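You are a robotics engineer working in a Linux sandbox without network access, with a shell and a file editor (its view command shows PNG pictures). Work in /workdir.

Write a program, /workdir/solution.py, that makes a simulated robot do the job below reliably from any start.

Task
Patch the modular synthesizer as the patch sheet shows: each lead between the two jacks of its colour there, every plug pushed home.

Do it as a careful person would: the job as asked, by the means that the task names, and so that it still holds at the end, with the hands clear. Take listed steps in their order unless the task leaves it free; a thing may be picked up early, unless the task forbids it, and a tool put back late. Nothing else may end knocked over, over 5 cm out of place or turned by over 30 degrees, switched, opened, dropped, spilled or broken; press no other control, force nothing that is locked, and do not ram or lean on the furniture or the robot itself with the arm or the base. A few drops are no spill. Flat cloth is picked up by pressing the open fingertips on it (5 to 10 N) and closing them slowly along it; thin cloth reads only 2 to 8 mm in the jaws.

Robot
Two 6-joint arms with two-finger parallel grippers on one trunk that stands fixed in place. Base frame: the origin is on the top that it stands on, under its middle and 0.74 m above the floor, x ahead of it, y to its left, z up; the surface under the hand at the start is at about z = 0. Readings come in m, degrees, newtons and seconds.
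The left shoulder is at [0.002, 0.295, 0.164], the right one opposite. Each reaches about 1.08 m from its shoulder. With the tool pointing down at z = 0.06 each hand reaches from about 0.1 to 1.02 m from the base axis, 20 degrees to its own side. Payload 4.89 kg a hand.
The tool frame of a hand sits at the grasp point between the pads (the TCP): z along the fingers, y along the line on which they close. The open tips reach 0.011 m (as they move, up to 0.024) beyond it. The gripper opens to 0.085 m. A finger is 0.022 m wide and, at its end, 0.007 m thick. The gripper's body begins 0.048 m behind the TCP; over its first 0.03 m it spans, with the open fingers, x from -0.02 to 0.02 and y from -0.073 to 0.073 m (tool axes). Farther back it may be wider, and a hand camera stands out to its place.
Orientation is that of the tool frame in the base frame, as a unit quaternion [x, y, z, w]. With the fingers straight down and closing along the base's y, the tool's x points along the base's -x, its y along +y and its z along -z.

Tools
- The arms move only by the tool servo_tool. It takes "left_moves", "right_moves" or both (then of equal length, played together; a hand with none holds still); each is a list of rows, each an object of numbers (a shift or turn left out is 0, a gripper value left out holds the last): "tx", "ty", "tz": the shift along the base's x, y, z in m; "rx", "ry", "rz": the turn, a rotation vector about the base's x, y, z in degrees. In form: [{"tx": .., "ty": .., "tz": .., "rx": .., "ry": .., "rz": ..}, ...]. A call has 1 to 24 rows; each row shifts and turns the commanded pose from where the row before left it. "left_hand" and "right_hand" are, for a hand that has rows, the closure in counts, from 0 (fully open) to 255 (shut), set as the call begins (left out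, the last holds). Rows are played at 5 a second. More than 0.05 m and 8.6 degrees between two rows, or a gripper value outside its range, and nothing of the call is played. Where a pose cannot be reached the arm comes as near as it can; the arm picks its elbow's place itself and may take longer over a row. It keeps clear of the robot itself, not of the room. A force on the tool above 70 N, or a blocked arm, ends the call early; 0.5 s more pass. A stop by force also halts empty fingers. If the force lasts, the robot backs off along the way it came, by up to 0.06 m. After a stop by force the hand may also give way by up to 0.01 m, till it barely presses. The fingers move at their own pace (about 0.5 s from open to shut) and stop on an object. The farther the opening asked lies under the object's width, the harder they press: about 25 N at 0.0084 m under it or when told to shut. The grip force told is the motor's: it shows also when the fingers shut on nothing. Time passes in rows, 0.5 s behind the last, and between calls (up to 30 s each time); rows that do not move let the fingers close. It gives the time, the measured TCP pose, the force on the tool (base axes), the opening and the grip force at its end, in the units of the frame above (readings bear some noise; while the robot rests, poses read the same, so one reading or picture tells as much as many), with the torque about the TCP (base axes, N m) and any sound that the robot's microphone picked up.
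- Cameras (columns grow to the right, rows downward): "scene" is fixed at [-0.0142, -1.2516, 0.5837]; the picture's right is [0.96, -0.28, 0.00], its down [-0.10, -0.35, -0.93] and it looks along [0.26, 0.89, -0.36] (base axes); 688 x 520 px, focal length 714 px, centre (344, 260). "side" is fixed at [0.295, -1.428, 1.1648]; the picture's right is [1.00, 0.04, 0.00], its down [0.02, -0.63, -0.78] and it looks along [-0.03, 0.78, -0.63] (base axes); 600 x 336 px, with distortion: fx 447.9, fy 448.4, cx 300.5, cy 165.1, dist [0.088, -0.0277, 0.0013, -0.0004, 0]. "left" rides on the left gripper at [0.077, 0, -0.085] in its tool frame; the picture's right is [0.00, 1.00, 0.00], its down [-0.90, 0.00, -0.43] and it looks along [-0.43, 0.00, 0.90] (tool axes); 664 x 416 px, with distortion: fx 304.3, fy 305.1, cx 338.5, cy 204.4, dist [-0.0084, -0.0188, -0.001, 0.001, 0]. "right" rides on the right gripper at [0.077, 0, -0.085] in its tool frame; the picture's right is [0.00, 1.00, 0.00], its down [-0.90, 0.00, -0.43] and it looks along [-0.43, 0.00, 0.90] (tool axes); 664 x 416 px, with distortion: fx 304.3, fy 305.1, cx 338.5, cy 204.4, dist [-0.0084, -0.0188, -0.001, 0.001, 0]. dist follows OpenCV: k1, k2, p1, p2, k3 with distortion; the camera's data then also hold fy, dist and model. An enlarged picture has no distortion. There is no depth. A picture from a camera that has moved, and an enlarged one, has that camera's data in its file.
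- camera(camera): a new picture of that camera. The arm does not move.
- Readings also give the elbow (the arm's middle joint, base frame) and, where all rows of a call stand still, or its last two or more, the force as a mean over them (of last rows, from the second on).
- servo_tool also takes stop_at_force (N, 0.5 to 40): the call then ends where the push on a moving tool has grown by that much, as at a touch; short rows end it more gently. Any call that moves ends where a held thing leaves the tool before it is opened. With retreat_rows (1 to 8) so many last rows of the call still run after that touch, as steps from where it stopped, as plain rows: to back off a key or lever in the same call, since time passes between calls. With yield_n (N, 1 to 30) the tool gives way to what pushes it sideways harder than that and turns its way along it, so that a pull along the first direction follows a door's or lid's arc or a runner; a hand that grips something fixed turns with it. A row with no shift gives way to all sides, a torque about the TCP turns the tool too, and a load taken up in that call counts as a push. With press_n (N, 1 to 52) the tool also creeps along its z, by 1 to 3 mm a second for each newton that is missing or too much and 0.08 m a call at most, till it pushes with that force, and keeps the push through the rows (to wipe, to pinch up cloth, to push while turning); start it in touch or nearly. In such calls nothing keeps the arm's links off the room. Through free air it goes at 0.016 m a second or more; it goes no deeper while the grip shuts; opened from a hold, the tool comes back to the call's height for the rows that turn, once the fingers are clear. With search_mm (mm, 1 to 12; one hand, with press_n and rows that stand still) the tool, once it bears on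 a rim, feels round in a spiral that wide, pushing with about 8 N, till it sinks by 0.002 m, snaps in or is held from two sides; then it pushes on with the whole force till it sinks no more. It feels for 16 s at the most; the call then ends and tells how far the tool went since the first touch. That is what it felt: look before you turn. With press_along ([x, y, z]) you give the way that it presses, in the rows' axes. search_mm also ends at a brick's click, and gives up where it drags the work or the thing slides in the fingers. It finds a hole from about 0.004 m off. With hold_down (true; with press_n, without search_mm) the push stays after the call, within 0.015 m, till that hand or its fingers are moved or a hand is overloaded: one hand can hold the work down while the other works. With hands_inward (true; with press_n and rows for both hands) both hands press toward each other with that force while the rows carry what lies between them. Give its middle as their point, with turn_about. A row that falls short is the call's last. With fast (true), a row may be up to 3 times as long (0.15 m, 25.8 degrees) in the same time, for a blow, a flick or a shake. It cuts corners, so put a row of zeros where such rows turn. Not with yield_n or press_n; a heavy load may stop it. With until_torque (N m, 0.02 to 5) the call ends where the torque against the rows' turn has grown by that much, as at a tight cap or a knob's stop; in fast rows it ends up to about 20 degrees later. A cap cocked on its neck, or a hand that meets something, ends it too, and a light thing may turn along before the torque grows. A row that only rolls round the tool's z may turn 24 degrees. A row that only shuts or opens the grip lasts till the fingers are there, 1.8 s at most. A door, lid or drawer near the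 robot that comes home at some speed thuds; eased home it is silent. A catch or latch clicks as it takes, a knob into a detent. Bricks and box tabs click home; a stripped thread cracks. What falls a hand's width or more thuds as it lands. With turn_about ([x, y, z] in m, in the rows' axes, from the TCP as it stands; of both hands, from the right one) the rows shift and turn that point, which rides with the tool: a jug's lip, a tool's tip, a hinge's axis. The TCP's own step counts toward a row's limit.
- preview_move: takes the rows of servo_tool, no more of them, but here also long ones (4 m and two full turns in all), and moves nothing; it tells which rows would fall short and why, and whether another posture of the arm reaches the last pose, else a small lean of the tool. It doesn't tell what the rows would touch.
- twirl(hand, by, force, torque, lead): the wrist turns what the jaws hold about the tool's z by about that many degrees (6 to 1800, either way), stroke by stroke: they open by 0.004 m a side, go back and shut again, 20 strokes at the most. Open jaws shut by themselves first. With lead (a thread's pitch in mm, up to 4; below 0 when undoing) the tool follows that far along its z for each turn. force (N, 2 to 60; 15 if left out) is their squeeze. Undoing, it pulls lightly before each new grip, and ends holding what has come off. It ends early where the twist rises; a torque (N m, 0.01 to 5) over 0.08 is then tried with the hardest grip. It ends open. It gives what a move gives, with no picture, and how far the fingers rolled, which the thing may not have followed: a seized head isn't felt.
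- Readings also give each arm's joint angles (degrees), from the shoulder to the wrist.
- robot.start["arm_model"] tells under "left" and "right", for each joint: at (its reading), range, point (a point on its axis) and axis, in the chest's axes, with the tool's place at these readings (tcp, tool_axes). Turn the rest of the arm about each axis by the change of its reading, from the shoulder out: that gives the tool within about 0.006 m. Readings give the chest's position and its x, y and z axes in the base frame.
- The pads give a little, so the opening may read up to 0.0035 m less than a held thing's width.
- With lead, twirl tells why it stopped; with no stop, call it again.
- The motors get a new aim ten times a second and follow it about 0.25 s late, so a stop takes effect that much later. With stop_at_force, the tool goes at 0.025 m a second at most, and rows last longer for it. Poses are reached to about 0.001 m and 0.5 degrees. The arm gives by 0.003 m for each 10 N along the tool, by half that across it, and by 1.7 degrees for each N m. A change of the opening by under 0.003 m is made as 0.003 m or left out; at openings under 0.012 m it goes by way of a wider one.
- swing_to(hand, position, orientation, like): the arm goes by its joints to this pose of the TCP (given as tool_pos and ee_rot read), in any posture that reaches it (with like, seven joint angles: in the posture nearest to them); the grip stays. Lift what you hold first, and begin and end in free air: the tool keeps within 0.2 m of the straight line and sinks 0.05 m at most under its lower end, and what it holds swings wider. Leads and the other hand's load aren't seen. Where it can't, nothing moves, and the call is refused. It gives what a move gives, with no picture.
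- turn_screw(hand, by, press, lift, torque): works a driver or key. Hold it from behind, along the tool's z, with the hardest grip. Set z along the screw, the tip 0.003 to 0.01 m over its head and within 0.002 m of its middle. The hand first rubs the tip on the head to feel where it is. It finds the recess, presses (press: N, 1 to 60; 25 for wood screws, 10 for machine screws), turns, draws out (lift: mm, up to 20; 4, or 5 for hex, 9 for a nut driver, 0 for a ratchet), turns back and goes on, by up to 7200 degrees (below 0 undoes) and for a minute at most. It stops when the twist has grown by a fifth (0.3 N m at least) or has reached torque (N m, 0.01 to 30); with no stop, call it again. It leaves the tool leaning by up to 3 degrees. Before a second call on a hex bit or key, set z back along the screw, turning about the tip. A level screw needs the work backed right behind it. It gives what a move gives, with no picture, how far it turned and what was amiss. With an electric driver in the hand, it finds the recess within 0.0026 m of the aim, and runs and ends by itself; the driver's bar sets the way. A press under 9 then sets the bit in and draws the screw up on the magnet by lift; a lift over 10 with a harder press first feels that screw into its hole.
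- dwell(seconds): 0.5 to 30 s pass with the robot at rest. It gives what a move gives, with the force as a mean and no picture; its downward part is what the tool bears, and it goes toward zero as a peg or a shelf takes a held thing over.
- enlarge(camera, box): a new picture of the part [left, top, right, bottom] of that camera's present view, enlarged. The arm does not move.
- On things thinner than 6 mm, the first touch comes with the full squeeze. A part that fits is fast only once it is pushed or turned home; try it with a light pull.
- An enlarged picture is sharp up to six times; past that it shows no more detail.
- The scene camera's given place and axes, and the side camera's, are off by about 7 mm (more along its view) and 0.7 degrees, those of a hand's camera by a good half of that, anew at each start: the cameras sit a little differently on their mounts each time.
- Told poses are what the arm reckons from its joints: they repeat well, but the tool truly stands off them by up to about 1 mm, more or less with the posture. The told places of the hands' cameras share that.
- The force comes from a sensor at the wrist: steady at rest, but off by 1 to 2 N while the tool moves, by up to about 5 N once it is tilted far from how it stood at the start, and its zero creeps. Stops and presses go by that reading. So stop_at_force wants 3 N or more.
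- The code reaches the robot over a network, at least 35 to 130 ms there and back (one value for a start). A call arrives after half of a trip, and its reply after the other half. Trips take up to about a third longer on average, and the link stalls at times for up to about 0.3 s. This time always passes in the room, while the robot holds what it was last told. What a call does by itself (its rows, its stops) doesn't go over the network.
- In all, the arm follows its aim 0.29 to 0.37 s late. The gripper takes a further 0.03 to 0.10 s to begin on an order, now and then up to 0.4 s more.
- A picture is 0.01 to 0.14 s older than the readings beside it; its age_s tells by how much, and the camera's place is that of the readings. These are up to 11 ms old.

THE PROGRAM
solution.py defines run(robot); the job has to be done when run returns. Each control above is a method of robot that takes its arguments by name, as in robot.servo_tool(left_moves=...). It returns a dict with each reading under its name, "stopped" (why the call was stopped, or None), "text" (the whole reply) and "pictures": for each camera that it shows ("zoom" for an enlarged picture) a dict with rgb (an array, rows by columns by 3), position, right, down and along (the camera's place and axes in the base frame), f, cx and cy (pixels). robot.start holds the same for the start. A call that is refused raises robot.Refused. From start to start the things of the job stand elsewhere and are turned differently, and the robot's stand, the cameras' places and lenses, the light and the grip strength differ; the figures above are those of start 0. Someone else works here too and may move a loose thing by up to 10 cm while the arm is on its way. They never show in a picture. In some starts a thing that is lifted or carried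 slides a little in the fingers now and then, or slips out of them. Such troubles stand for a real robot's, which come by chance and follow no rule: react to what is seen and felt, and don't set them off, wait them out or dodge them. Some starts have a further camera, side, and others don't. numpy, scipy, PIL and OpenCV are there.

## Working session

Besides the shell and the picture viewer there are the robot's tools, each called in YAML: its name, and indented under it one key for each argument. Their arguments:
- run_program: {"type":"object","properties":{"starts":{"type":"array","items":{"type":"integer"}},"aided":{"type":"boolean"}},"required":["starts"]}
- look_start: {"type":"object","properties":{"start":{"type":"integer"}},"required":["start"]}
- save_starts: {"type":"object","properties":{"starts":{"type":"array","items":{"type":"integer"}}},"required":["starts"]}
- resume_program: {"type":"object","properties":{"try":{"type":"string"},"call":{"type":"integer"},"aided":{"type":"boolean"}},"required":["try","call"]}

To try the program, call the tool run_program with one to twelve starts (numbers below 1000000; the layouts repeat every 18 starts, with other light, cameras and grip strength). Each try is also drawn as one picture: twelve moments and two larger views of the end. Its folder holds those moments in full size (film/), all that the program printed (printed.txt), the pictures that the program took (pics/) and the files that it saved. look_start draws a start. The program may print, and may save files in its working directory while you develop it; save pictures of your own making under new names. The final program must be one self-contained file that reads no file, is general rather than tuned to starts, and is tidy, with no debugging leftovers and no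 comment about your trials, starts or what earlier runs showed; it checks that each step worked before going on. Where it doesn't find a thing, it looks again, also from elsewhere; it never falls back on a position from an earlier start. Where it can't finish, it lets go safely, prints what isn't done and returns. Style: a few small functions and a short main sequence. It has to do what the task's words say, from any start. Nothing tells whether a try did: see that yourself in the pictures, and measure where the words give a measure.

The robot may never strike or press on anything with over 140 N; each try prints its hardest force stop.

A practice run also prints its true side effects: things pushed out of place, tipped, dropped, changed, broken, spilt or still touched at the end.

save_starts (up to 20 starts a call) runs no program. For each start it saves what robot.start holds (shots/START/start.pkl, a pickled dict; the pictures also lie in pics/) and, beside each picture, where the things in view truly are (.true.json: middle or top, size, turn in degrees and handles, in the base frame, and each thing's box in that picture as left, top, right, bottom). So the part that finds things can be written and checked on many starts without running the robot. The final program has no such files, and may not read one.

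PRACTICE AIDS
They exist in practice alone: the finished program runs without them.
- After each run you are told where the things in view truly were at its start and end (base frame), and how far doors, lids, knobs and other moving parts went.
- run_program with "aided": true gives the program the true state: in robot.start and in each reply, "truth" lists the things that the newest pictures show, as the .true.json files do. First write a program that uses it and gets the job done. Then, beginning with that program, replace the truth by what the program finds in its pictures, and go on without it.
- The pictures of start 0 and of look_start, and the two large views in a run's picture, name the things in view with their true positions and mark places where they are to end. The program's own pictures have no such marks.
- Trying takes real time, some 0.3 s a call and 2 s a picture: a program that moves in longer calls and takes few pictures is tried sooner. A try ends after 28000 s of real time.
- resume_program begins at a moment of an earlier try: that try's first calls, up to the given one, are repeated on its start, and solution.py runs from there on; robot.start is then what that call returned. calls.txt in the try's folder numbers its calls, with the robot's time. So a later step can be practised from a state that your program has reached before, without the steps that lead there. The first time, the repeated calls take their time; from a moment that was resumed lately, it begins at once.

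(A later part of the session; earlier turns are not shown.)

View /workdir/tmp/a.png

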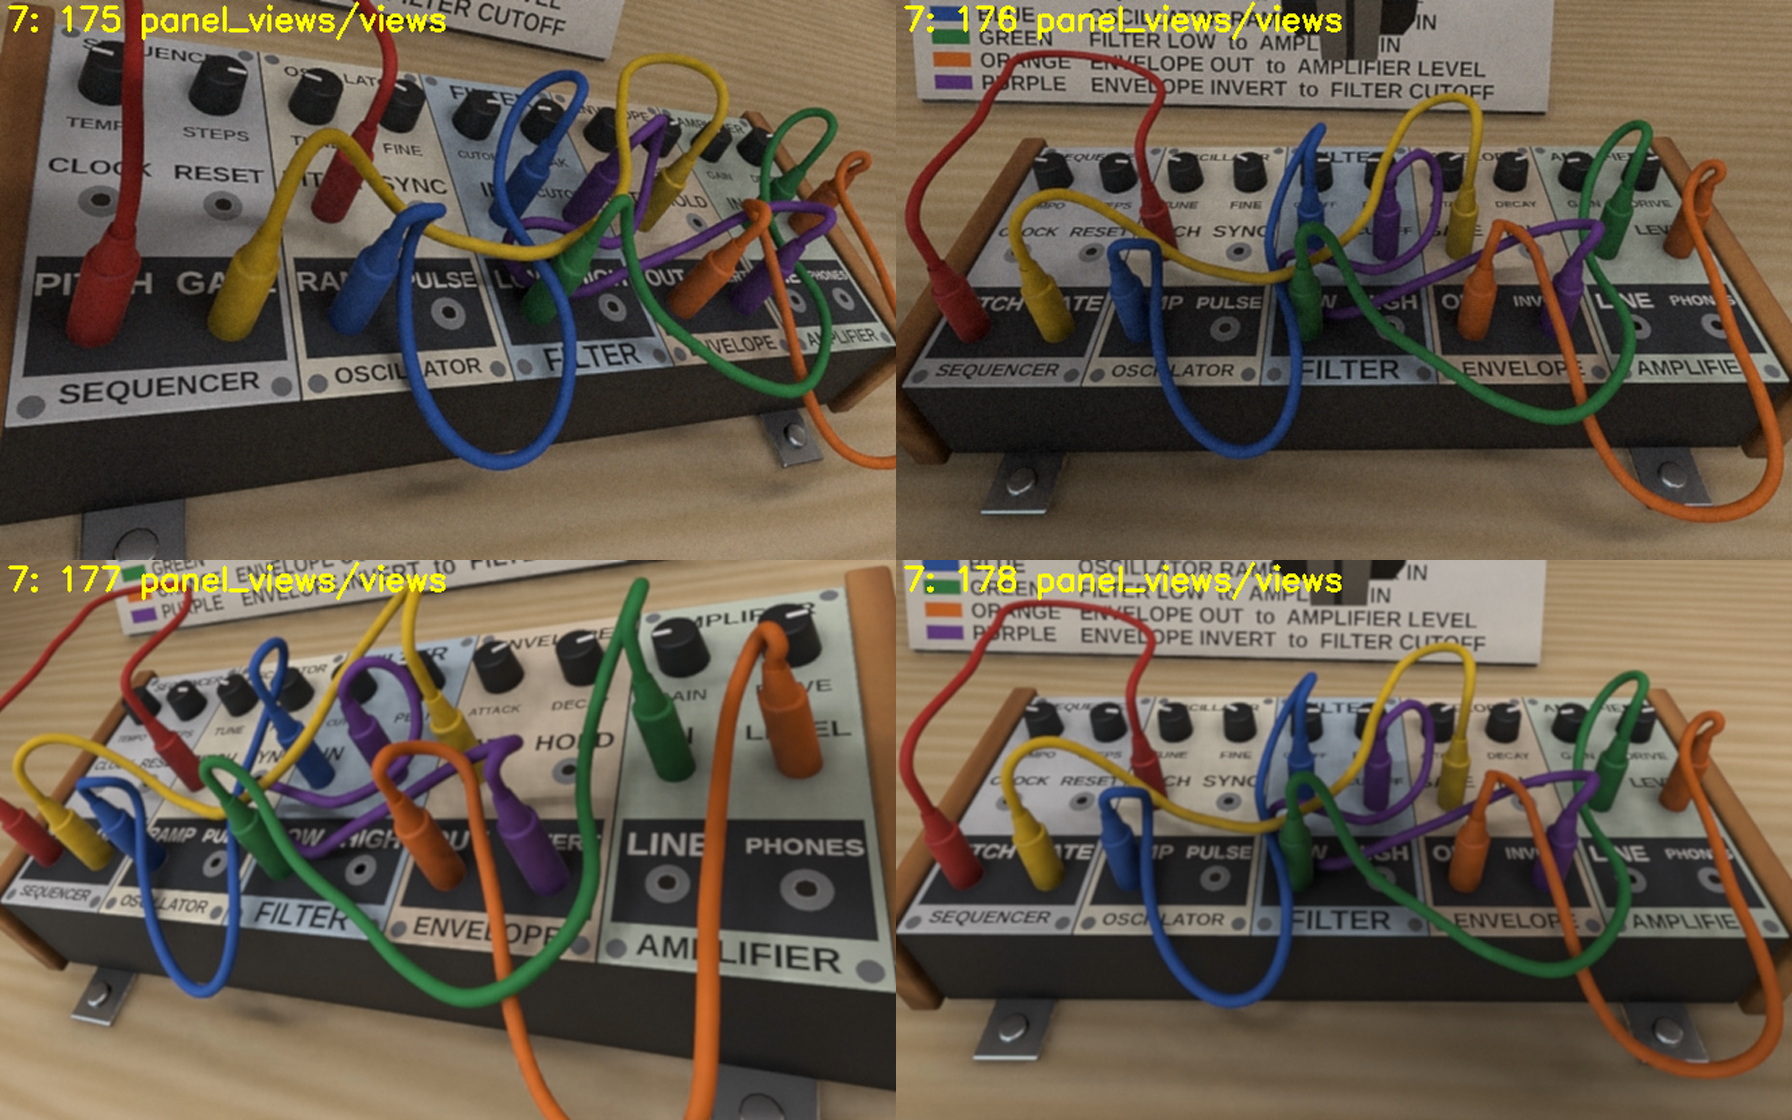

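```bash
cd /workdir && wc -l src/*.py && cat src/10_head.py src/20_view.py
```

```text
  328 src/10_head.py
  190 src/20_view.py
  148 src/30_plugs.py
  235 src/40_arm.py
   81 src/50_survey.py
  506 src/60_work.py
   18 src/70_run.py
  131 src/dev.py
 1637 total
"""Patch the modular synthesizer as its patch sheet shows.

The hand cameras find the panel, are calibrated on its jacks, and read the sheet.
Each lead is lifted by one plug, so that the other hangs pin down and can be taken so in
mid-air. When both hands hold a plug that way, each sets its plug in and pushes it home.
"""
import collections
import functools
import itertools

import cv2
import numpy as np
from scipy.optimize import least_squares
from scipy.spatial.transform import Rotation

X, Y, UP = np.eye(3)

# The panel, from its middle: u to the right, v to the back. Jacks 0-9 are the front row.
PANEL_HEIGHT = 0.048
PANEL_HALF = np.array([0.162, 0.066])
COLUMNS = (np.arange(10) - 4.5) * 0.03
JACKS = np.array([(u, v) for v in (-0.0416, -0.005) for u in COLUMNS])
KNOBS = np.array([(u, 0.0375) for u in COLUMNS])
RING = 0.0052

# The sheet: its lean, the scale of its drawing and the height of the drawing's middle.
SHEET_LEAN, SHEET_SCALE, SHEET_HEIGHT = np.radians(30), 1.31, 0.1635

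# A plug, along its axis from the front face of its barrel.
PIN, BARREL, SLEEVE, RADIUS = 0.014, 0.026, 0.036, 0.0055
Plug = collections.namedtuple("Plug", "face axis")

# Hues as log(red / green) and log(green / blue), with the panel's print taken for grey.
HUES = {"red": (0.92, 0.03), "yellow": (0.19, 1.07), "orange": (0.61, 0.69),
        "purple": (0.42, -0.69), "blue": (-0.37, -0.56), "green": (-0.65, 0.43)}
DULL_HUES = [(0.0, 0.0), (0.13, 0.18), (0.32, 0.38), (0.38, 0.1), (-0.15, -0.15)]

# The hand, in the tool frame.
PAD_TIP, PAD_HALF = 0.0238, 0.011
SLANT = np.array([np.sin(np.radians(35)), 0.0, np.cos(np.radians(35))])
BY_BARREL = Plug(np.array([0.0045, 0.0, 0.0337]), SLANT)
BY_SHOULDER = Plug(np.array([PAD_HALF, 0.0, PAD_TIP]) + BARREL * SLANT, SLANT)
EYE = np.array([0.077, 0.0, -0.085])
SIGHT = np.array([-0.204, 0.0, 0.979])
JOINT_RANGE = np.array([[-150, 150], [-60, 100], [10, 160], [-60, 267], [20, 160], [-171, 171]])
PARKED = np.array([-12.0, -30.0, 95.0, 65.0, 90.0, 0.0])


class Trouble(Exception):
    """A step did not work."""


# ---------------------------------------------------------------- geometry

def unit(v):
    v = np.asarray(v, float)
    return v / np.maximum(np.linalg.norm(v, axis=-1, keepdims=True), 1e-12)


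def cross(a, b):
    return np.array([a[1] * b[2] - a[2] * b[1], a[2] * b[0] - a[0] * b[2], a[0] * b[1] - a[1] * b[0]])


def length(v):
    return float(np.linalg.norm(v))


def angle(a, b):
    return float(np.degrees(np.arccos(np.clip(unit(a) @ unit(b), -1, 1))))


def level(radians):
    return np.array([np.cos(radians), np.sin(radians), 0.0])


def turn(axis, degrees):
    return Rotation.from_rotvec(unit(axis) * np.radians(degrees)).as_matrix()


def frame(z, y):
    """Axes, as columns, with the given z and with y as near to the given one as can be."""
    z = unit(z)
    y = unit(y - z * (z @ y))
    return np.column_stack([cross(y, z), y, z])


def change(start, end):
    """The shift and the turn, in degrees, from one pose to another."""
    return np.r_[end[0] - start[0], Rotation.from_matrix(end[1] @ start[1].T).as_rotvec(degrees=True)]


def span(start, end):
    """Distance and angle from one pose to another."""
    row = change(start, end)
    return length(row[:3]), length(row[3:])


def part_way(start, end, share):
    row = change(start, end) * share
    return start[0] + row[:3], Rotation.from_rotvec(row[3:], degrees=True).as_matrix() @ start[1]


def shifted(pose, by):
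    return pose[0] + by, pose[1]


def drawn_back(pose, by):
    return shifted(pose, -by * pose[1][:, 2])


def in_room(pose, plug):
    return Plug(pose[0] + pose[1] @ plug.face, pose[1] @ plug.axis)


def in_hand(pose, plug):
    return Plug((plug.face - pose[0]) @ pose[1], plug.axis @ pose[1])


def holding(held, face, heading, axis=-UP):
    """The tool pose that has a held plug's face at a place, with the hand off to that heading from it."""
    axes = frame(axis, cross(axis, level(heading))) @ frame(held.axis, Y).T
    return face - axes @ held.face, axes


def lattice(low, high, step):
    return np.stack(np.meshgrid(*(np.arange(a, b + 1e-9, step) for a, b in zip(low, high))), -1).reshape(-1, 3)


def corners(points):
    return np.array(list(itertools.product(*zip(points.min(0), points.max(0)))))


def rod_gaps(points, rods):
    """Distances from points (rows) to the surfaces of rods (columns), each two ends and a radius."""
    start, along = rods[:, :3], rods[:, 3:6] - rods[:, :3]
    offset = points[:, None] - start
    share = np.clip((offset * along).sum(2) / np.maximum((along * along).sum(1), 1e-12), 0, 1)
    return np.linalg.norm(offset - share[..., None] * along, axis=2) - rods[:, 6]


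class Plane:
    """A rectangle's middle with its right and up directions."""

    def __init__(self, middle, right, up):
        self.middle, self.right, self.up = np.asarray(middle, float), right, up

    def at(self, uv):
        uv = np.asarray(uv, float)
        return self.middle + uv[..., :1] * self.right + uv[..., 1:2] * self.up

    def grid(self, width, height, step):
        u, v = (np.arange(-round(size / step / 2), round(size / step / 2) + 1) * step
                for size in (width, height))
        return self.at(np.stack(np.meshgrid(u, v), -1))

    def moved(self, middle):
        return Plane(middle, self.right, self.up)


def panel_plane(middle, heading):
    return Plane(middle, level(heading - np.pi / 2), level(heading))


def sheet_plane(middle, heading):
    up = UP * np.cos(SHEET_LEAN) + level(heading) * np.sin(SHEET_LEAN)
    return Plane(middle, SHEET_SCALE * level(heading - np.pi / 2), SHEET_SCALE * up)


# ---------------------------------------------------------------- the arms' shape

def forward(side, joints):
    """The tool's pose and the arm's links as rods; side is 1 for the left arm, -1 for the right."""
    pan, lift, bend, nod, tip, roll = np.radians(joints)
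    ahead = level(-side * pan)
    inward = -side * cross(UP, ahead)
    shoulder = np.array([0.06, 0.42 * side, 0.164])
    elbow = shoulder + 0.425 * (ahead * np.sin(lift) + UP * np.cos(lift))
    wrist = elbow + 0.392 * (ahead * np.sin(lift + bend) + UP * np.cos(lift + bend))
    pitch = lift + bend - nod
    link = ahead * np.cos(pitch) - UP * np.sin(pitch)
    z = -(UP * np.cos(pitch) + ahead * np.sin(pitch)) * np.sin(tip) + inward * np.cos(tip)
    x = -link * np.cos(roll) + cross(z, link) * np.sin(side * roll)
    hub = wrist + 0.134 * inward + 0.1 * link
    rods = np.array([[*a, *b, r] for a, b, r in (
        (shoulder - 0.164 * UP, shoulder, 0.075),
        (shoulder, shoulder + 0.145 * inward, 0.068),
        (shoulder + 0.138 * inward, elbow + 0.138 * inward, 0.056),
        (elbow + 0.145 * inward, elbow, 0.066),
        (elbow, wrist, 0.045),
        (wrist - 0.015 * inward, wrist + 0.134 * inward, 0.046),
        (hub - 0.125 * link, hub, 0.046),
        (hub - 0.025 * z, hub + 0.115 * z, 0.043))])
    return (hub + 0.242 * z, np.column_stack([x, cross(z, x), z])), rods


def inverse(side, pose):
    """The joints for a tool pose with the elbow up, or None."""
    place, axes = pose
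    z = axes[:, 2]
    hub = place - 0.242 * z - [0.06, 0.42 * side, 0.164]
    radius = np.hypot(hub[0], hub[1])
    if radius < 0.17:
        return None
    heading = np.arctan2(hub[1], hub[0]) + side * np.arcsin(0.134 / radius)
    ahead = level(heading)
    pitch = (np.arctan2(-z @ ahead, -z[2]) + np.pi) % (2 * np.pi) - np.pi
    link = ahead * np.cos(pitch) - UP * np.sin(pitch)
    out, high = (hub - 0.1 * link) @ ahead, hub[2] - 0.1 * link[2]
    cosine = (out ** 2 + high ** 2 - 0.425 ** 2 - 0.392 ** 2) / (2 * 0.425 * 0.392)
    if abs(cosine) > 1:
        return None
    bend = np.arccos(cosine)
    lift = np.arctan2(out, high) - np.arctan2(0.392 * np.sin(bend), 0.425 + 0.392 * cosine)
    tip = np.arccos(np.clip(-side * z @ cross(UP, ahead), -1, 1))
    roll = side * np.arctan2(axes[:, 0] @ cross(z, link), -axes[:, 0] @ link)
    joints = np.degrees([-side * heading, lift, bend, lift + bend - pitch, tip, roll])
    return joints if np.all((JOINT_RANGE[:, 0] < joints) & (joints < JOINT_RANGE[:, 1])) else None


@functools.lru_cache(maxsize=None)
def finger_points(opening):
    """Points on the two fingertips, in the tool frame."""
    across = np.linspace(-PAD_HALF, PAD_HALF, 5)
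    layers = ((0.0, PAD_TIP), (0.0075, PAD_TIP), (0.0135, 0.018))
    return np.array([(x, side * (opening / 2 + y), z) for y, end in layers for x in across
                     for z in np.linspace(-0.012, end, 7) for side in (-1, 1)])


@functools.lru_cache(maxsize=None)
def hand_balls(opening):
    """Balls that hold the hand behind its fingertips, camera included, in the tool frame."""
    half = opening / 2
    balls = [(0.082, 0, -0.101, 0.023), (0.052, 0, -0.118, 0.012), (0, 0, -0.125, 0.043)]
    for side in (-1, 1):
        balls += [(0, side * (half + 0.011), -0.022, 0.017), (0, side * (half + 0.025), -0.030, 0.017),
                  (0, side * (half + 0.008), -0.045, 0.020), (0, side * (half + 0.037), -0.048, 0.018),
                  (0, side * (half + 0.048), -0.067, 0.018), (0, side * 0.02, -0.080, 0.029)]
        balls += [(-0.046, side * 0.008, z, 0.013) for z in (-0.095, -0.115)]
    return np.array(balls)


def link_balls(rods):
    share = np.linspace(0, 1, 7)[:, None, None]
    centres = rods[:, :3] * (1 - share) + rods[:, 3:6] * share
    return np.column_stack([centres.reshape(-1, 3), np.tile(rods[:, 6], 7)])


# ---------------------------------------------------------------- the room

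def solid(*faces):
    """A convex body from its faces, each an outward normal and a point."""
    return np.array([[*unit(normal), unit(normal) @ np.asarray(point, float)] for normal, point in faces])


def block(plane, low, high, top):
    """The upright block over a rectangle of a level plane."""
    return solid((-plane.right, plane.at(low)), (-plane.up, plane.at(low)),
                 (plane.right, plane.at(high)), (plane.up, plane.at(high)), (UP, top * UP))


def solid_gap(points, radii, solids):
    return min(((points @ body[:, :3].T - body[:, 3]).max(1) - radii).min() for body in solids)


class Room:
    """What the arms have to keep clear of, and what has been plugged in so far."""

    MAST = np.array([[0, 0, 0, 0, 0, 0.07, 0.05], [-0.08, 0, 0.09, 0.03, 0, 0.09, 0.035],
                     [0, 0, 0.1, -0.2, 0, 0.8, 0.025]])

    def __init__(self):
        self.panel = self.sheet = None
        self.plugged, self.home, self.desk_views = {}, set(), []
        self.build()

    def jack(self, number):
        return self.panel.at(JACKS[number])

    def build(self):
        """hard stops everything, clutter all but the fingertips; cords may lie within soft."""
        self.hard = [solid((UP, -0.001 * UP)), solid((X, -0.36 * X))]
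        self.clutter = [solid((UP, 0.008 * UP))]
        self.soft = [solid((UP, 0.03 * UP))]
        self.rods = self.MAST
        panel = self.panel
        if panel is None:
            self.soft += [solid((UP, 0.27 * UP)), solid((-Y, 0.57 * Y))]
            return
        top = panel.middle[2]
        self.hard += [block(panel, -PANEL_HALF + (0, 0.002), PANEL_HALF - (0, 0.002), top - 0.001),
                      solid((-panel.up, panel.at((0, 0.34)))), solid((panel.right, panel.at((-0.68, 0)))),
                      block(panel, (0.6, -0.1), (2, 1), 0.3)]
        self.hard += [block(panel, (u - 0.007, -0.068), (u + 0.007, 0.068), top + 0.005)
                      for u in (-0.156, 0.156)]
        self.clutter.append(block(panel, (0.4, -0.12), (2, 1), 0.024))
        ahead, high = (0.1, 0.105) if self.plugged else (0.04, 0.06)
        self.soft.append(block(panel, -PANEL_HALF - (0, ahead), PANEL_HALF + (0, ahead - 0.04), top + high))
        self.hard.append(self.sheet_stand())
        knobs = [[*p, *(p + 0.011 * UP), 0.012] for p in panel.at(KNOBS)]
        self.rods = np.vstack([self.MAST, knobs])

    def sheet_stand(self):
        sheet = self.sheet
        if sheet is None:
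            return block(self.panel, (-0.45, 0.09), (0.45, 1), 0.28)
        front = unit(cross(sheet.right, sheet.up))
        return solid((front, sheet.middle + 0.008 * front), (UP, 0.275 * UP),
                     (sheet.right, sheet.at((0.166, 0))), (-sheet.right, sheet.at((-0.166, 0))))

    def hides(self, eye, places):
        """Which of the places lie behind the sheet from there."""
        sheet = self.sheet
        front = cross(sheet.right, sheet.up)
        share = (sheet.middle - eye) @ front / ((places - eye) @ front)
        uv = (eye + share[:, None] * (places - eye) - sheet.middle) @ np.transpose([sheet.right, sheet.up])
        return np.all(np.abs(uv / SHEET_SCALE ** 2 + (0, 0.028)) < (0.163, 0.116), axis=1) & (share > 0)

    def note(self, jack, colour):
        """Notes the plug that stands in a jack; None for no plug."""
        self.home.discard(jack)
        self.plugged = {number: plug for number, plug in {**self.plugged, jack: colour}.items() if plug}
        self.build()

    def plug_rods(self, but=None):
        places = [self.jack(number) for number in self.plugged if number != but]
        return np.array([[*p, *(p + high * UP), radius] for p in places
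                         for high, radius in ((BARREL - 0.002, 0.007), (SLEEVE, 0.0045))]).reshape(-1, 7)


# ---------------------------------------------------------------- pictures

class View:
    """A picture with its camera; mount is the camera's shift and turn from where it is told to be."""

    def __init__(self, picture, mount, white):
        self.picture, self.rgb, self.white = picture, picture["rgb"], white
        left, _, right = np.linalg.svd([picture["right"], picture["down"], picture["along"]])
        self.told = left @ right
        self.focal = np.array([picture["f"], picture.get("fy", picture["f"])])
        self.centre = np.array([picture["cx"], picture["cy"]]) - 0.5
        self.lens = np.asarray(picture.get("dist", np.zeros(5)), float)
        self.set_mount(mount)

    def set_mount(self, mount):
        self.eye = self.picture["position"] + mount[:3] @ self.told
        self.axes = Rotation.from_rotvec(mount[3:]).as_matrix() @ self.told

    def depth(self, points):
        return (points - self.eye) @ self.axes[2]

    def scale(self, points):
        """Pixels to the metre at these points."""
        return self.focal[0] / np.maximum(self.depth(points), 1e-3)

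    def project(self, points):
        local = (points - self.eye) @ self.axes.T
        x, y = (np.clip(local[..., k] / np.maximum(local[..., 2], 1e-3), -2, 2) for k in (0, 1))
        k1, k2, p1, p2, k3 = self.lens
        square = np.minimum(x * x + y * y, 2)
        gain = 1 + square * (k1 + square * (k2 + square * k3))
        bent = [x * gain + 2 * p1 * x * y + p2 * (square + 2 * x * x),
                y * gain + p1 * (square + 2 * y * y) + 2 * p2 * x * y]
        return np.stack(bent, -1) * self.focal + self.centre

    def shows(self, points):
        pixels = self.project(points)
        return np.all((pixels > 1) & (pixels < np.array(self.rgb.shape[1::-1]) - 2), axis=-1)

    def on_level(self, point, height):
        """The place at that height which is seen in line with a point."""
        return self.eye + (point - self.eye) * (height - self.eye[2]) / (point[2] - self.eye[2])

    def sample(self, points, image):
        return pick(image, self.project(points))

    def grey(self):
        return self.rgb.astype(np.float32).mean(2)

    def hue(self):
        logs = np.log(cv2.GaussianBlur(self.rgb.astype(np.float32), (0, 0), 0.7) + 6)
        return logs[..., :2] - logs[..., 1:] - np.float32(self.white)

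    def mask(self, colour, near):
        """From 0 to 1, how surely each pixel has this colour; glints on things near that point are filled."""
        def off(hue):
            return np.hypot(self.hue[..., 0] - hue[0], self.hue[..., 1] - hue[1])

        rivals = [hue for name, hue in HUES.items() if name != colour] + DULL_HUES
        sure = np.clip(0.5 + (np.min([off(hue) for hue in rivals], 0) - off(HUES[colour])) / 0.2, 0, 1)
        size = 2 * int(0.0013 * self.scale(near)) + 1
        return cv2.morphologyEx(sure, cv2.MORPH_CLOSE, cv2.getStructuringElement(cv2.MORPH_ELLIPSE, (size, size)))


def pick(image, pixels):
    """An image's values at the given pixels, zero outside it."""
    flat = pixels.reshape(-1, 2).astype(np.float32)
    padded = np.vstack([flat, np.zeros((-len(flat) % 256, 2), np.float32)]).reshape(-1, 256, 2)
    values = cv2.remap(image, padded, None, cv2.INTER_LINEAR)
    return values.reshape(-1, *image.shape[2:])[:len(flat)].reshape(pixels.shape[:-1] + image.shape[2:])


@functools.lru_cache(maxsize=None)
def panel_pattern(step):
    """The panel's print in shades of grey: dark strips, knobs and jacks."""
    uv = Plane(np.zeros(3), X, Y).grid(0.3, 0.124, step / 2)[..., :2]
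    pattern = np.full(uv.shape[:2], 0.7, np.float32)
    pattern[(np.abs((uv[..., 0] + 0.03) % 0.06 - 0.03) < 0.0278) & (np.abs(uv[..., 1] + 0.0376) < 0.0154)] = 0.28
    for centres, radius, shade in ((KNOBS, 0.008, 0.22), (JACKS, RING, 0.48)):
        for centre in centres:
            pattern[np.linalg.norm(uv - centre, axis=2) < radius] = shade
    return cv2.GaussianBlur(pattern, (0, 0), 1.2)[::2, ::2].copy()


def match_panel(view, planes, width, height, step):
    """How well the panel's print is seen at best in any of the planes, and that plane set on it."""
    pattern = panel_pattern(step)
    smooth = cv2.GaussianBlur(view.grey, (0, 0), 0.4 * step * view.scale(planes[0].middle)) - view.grey.mean()
    grain = np.random.default_rng(0).standard_normal((500, 500), np.float32)
    best = (-1.0, None)
    for plane in planes:
        grid = plane.grid(width, height, step)
        flat = view.sample(grid, smooth) + grain[:grid.shape[0], :grid.shape[1]]
        _, score, _, (column, row) = cv2.minMaxLoc(cv2.matchTemplate(flat, pattern, cv2.TM_CCOEFF_NORMED))
        if score > best[0]:
            best = score, plane.moved(grid[row + pattern.shape[0] // 2, column + pattern.shape[1] // 2])
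    return best


def heading_of(plane):
    return np.arctan2(plane.right[1], plane.right[0]) + np.pi / 2


def find_panel(view):
    planes = [panel_plane((0.33, 0, PANEL_HEIGHT), heading) for heading in np.radians(np.arange(-40, 41, 2))]
    score, rough = match_panel(view, planes, 0.9, 0.6, 0.002)
    planes = [panel_plane(rough.middle, heading_of(rough) + more) for more in np.radians(np.arange(-2, 2, 0.5))]
    return match_panel(view, planes, 0.32, 0.14, 0.001) if score > 0.4 else (score, None)


def find_sheet(view, panel):
    score, sheet = 0, sheet_plane(panel.at((0, 0.23)) + (SHEET_HEIGHT - PANEL_HEIGHT) * UP, heading_of(panel))
    for reach, degrees, width, step in ((0.1, 20, 0.7, 0.003), (0.02, 4, 0.36, 0.002), (0.004, 1, 0.33, 0.001)):
        middle, heading = sheet.middle * (1, 1, 0) + SHEET_HEIGHT * UP, heading_of(sheet)
        planes = [sheet_plane(middle + level(heading) * reach * a, heading + np.radians(degrees) * b)
                  for a, b in itertools.product(np.linspace(-1, 1, 11), np.linspace(-1, 1, 9))]
        score, sheet = match_panel(view, planes, width, width - 0.18, step)
    return score, sheet


def find_rings(view, panel, reach=0.0045):
    """The numbers of the jacks whose rings are seen near their places, and the rings' pixels."""
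    step = 0.0002
    offsets = Plane(np.zeros(3), X, Y).grid(0.0128, 0.0128, step)[..., :2]
    rim = np.exp(-0.5 * ((np.linalg.norm(offsets, axis=2) - RING) / 0.0004) ** 2).astype(np.float32)
    outward = (unit(offsets) * rim[..., None]).astype(np.float32)
    numbers, pixels = [], []
    for number, place in enumerate(panel.at(JACKS)):
        grid = panel.moved(place).grid(0.0128 + 2 * reach, 0.0128 + 2 * reach, step)
        if not view.shows(grid[::len(grid) - 1, ::len(grid) - 1]).all():
            continue
        flat = cv2.GaussianBlur(view.sample(grid, view.grey), (0, 0), 1.5)
        slope = np.stack(np.gradient(flat)[::-1], -1) * (1 if number >= 10 else -1)
        size = np.linalg.norm(slope, axis=2, keepdims=True)
        slope = (slope / np.sqrt(size + 1e-3)).astype(np.float32)
        fit = cv2.matchTemplate(slope, outward, cv2.TM_CCORR)
        total = cv2.matchTemplate(np.sqrt(size).astype(np.float32), rim, cv2.TM_CCORR)
        _, peak, _, (column, row) = cv2.minMaxLoc(fit)
        if peak > 0.8 * total[row, column] and 0 < min(row, column) and max(row, column) < len(fit) - 1:
            shift = [(a - c) / (2 * (a - 2 * b + c)) for a, b, c in
                     (fit[row, column - 1:column + 2], fit[row - 1:row + 2, column])]
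            uv = (np.array([column, row]) + shift - len(fit) // 2) * step
            numbers.append(number)
            pixels.append(view.project(panel.moved(place).at(uv)))
    return numbers, np.array(pixels)


def adjust(panel, sightings):
    """The panel's pose and both cameras' mounts that explain the sightings (side, view, rings) best."""
    def unpack(x):
        return panel_plane(x[:3], x[3]), {1: x[4:10], -1: x[10:16]}, x[16:].reshape(-1, 3)

    def misfit(x):
        plane, mounts, wobble = unpack(x)
        parts = [wobble.ravel() / 0.0004, [(x[2] - PANEL_HEIGHT) / 0.001]]
        parts += [mount / np.repeat([0.004, 0.008], 3) for mount in mounts.values()]
        for (side, view, (numbers, pixels)), shift in zip(sightings, wobble):
            view.set_mount(mounts[side])
            places = plane.at(JACKS[numbers]) + shift
            parts.append(((view.project(places) - pixels) / view.scale(places)[:, None]).ravel() / 0.0002)
        return np.concatenate(parts)

    start = np.r_[panel.middle, heading_of(panel), np.zeros(12 + 3 * len(sightings))]
    return unpack(least_squares(misfit, start, loss="soft_l1", f_scale=2.0, x_scale=0.001).x)[:2]



def print_hue(view, panel):
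    """The mean hue of the panel's light print."""
    grid = panel.moved(panel.at((0, 0.008))).grid(0.29, 0.04, 0.002)
    grid = grid[view.shows(grid)]
    grey = view.sample(grid, view.grey)
    return view.sample(grid, view.hue)[grey > 0.8 * np.median(grey)].mean(0) + view.white


def read_sheet(view, sheet):
    """For each colour on the sheet its two jacks, or None if the picture leaves a doubt."""
    shares = []
    for colour in HUES:
        mask = view.mask(colour, sheet.middle)
        shares.append([cv2.blur(view.sample(sheet.moved(place).grid(0.014, 0.014, 0.0005), mask), (13, 13))
                       [6:-6, 6:-6].max() for place in sheet.at(JACKS)])
    shares = np.array(shares)
    marked = (shares > 0.7) & (shares == shares.max(0))
    patch = {colour: list(np.flatnonzero(row)) for colour, row in zip(HUES, marked) if row.any()}
    clear = view.shows(sheet.at(JACKS)).all() and patch and all(len(jacks) == 2 for jacks in patch.values())
    return patch if clear else None
```

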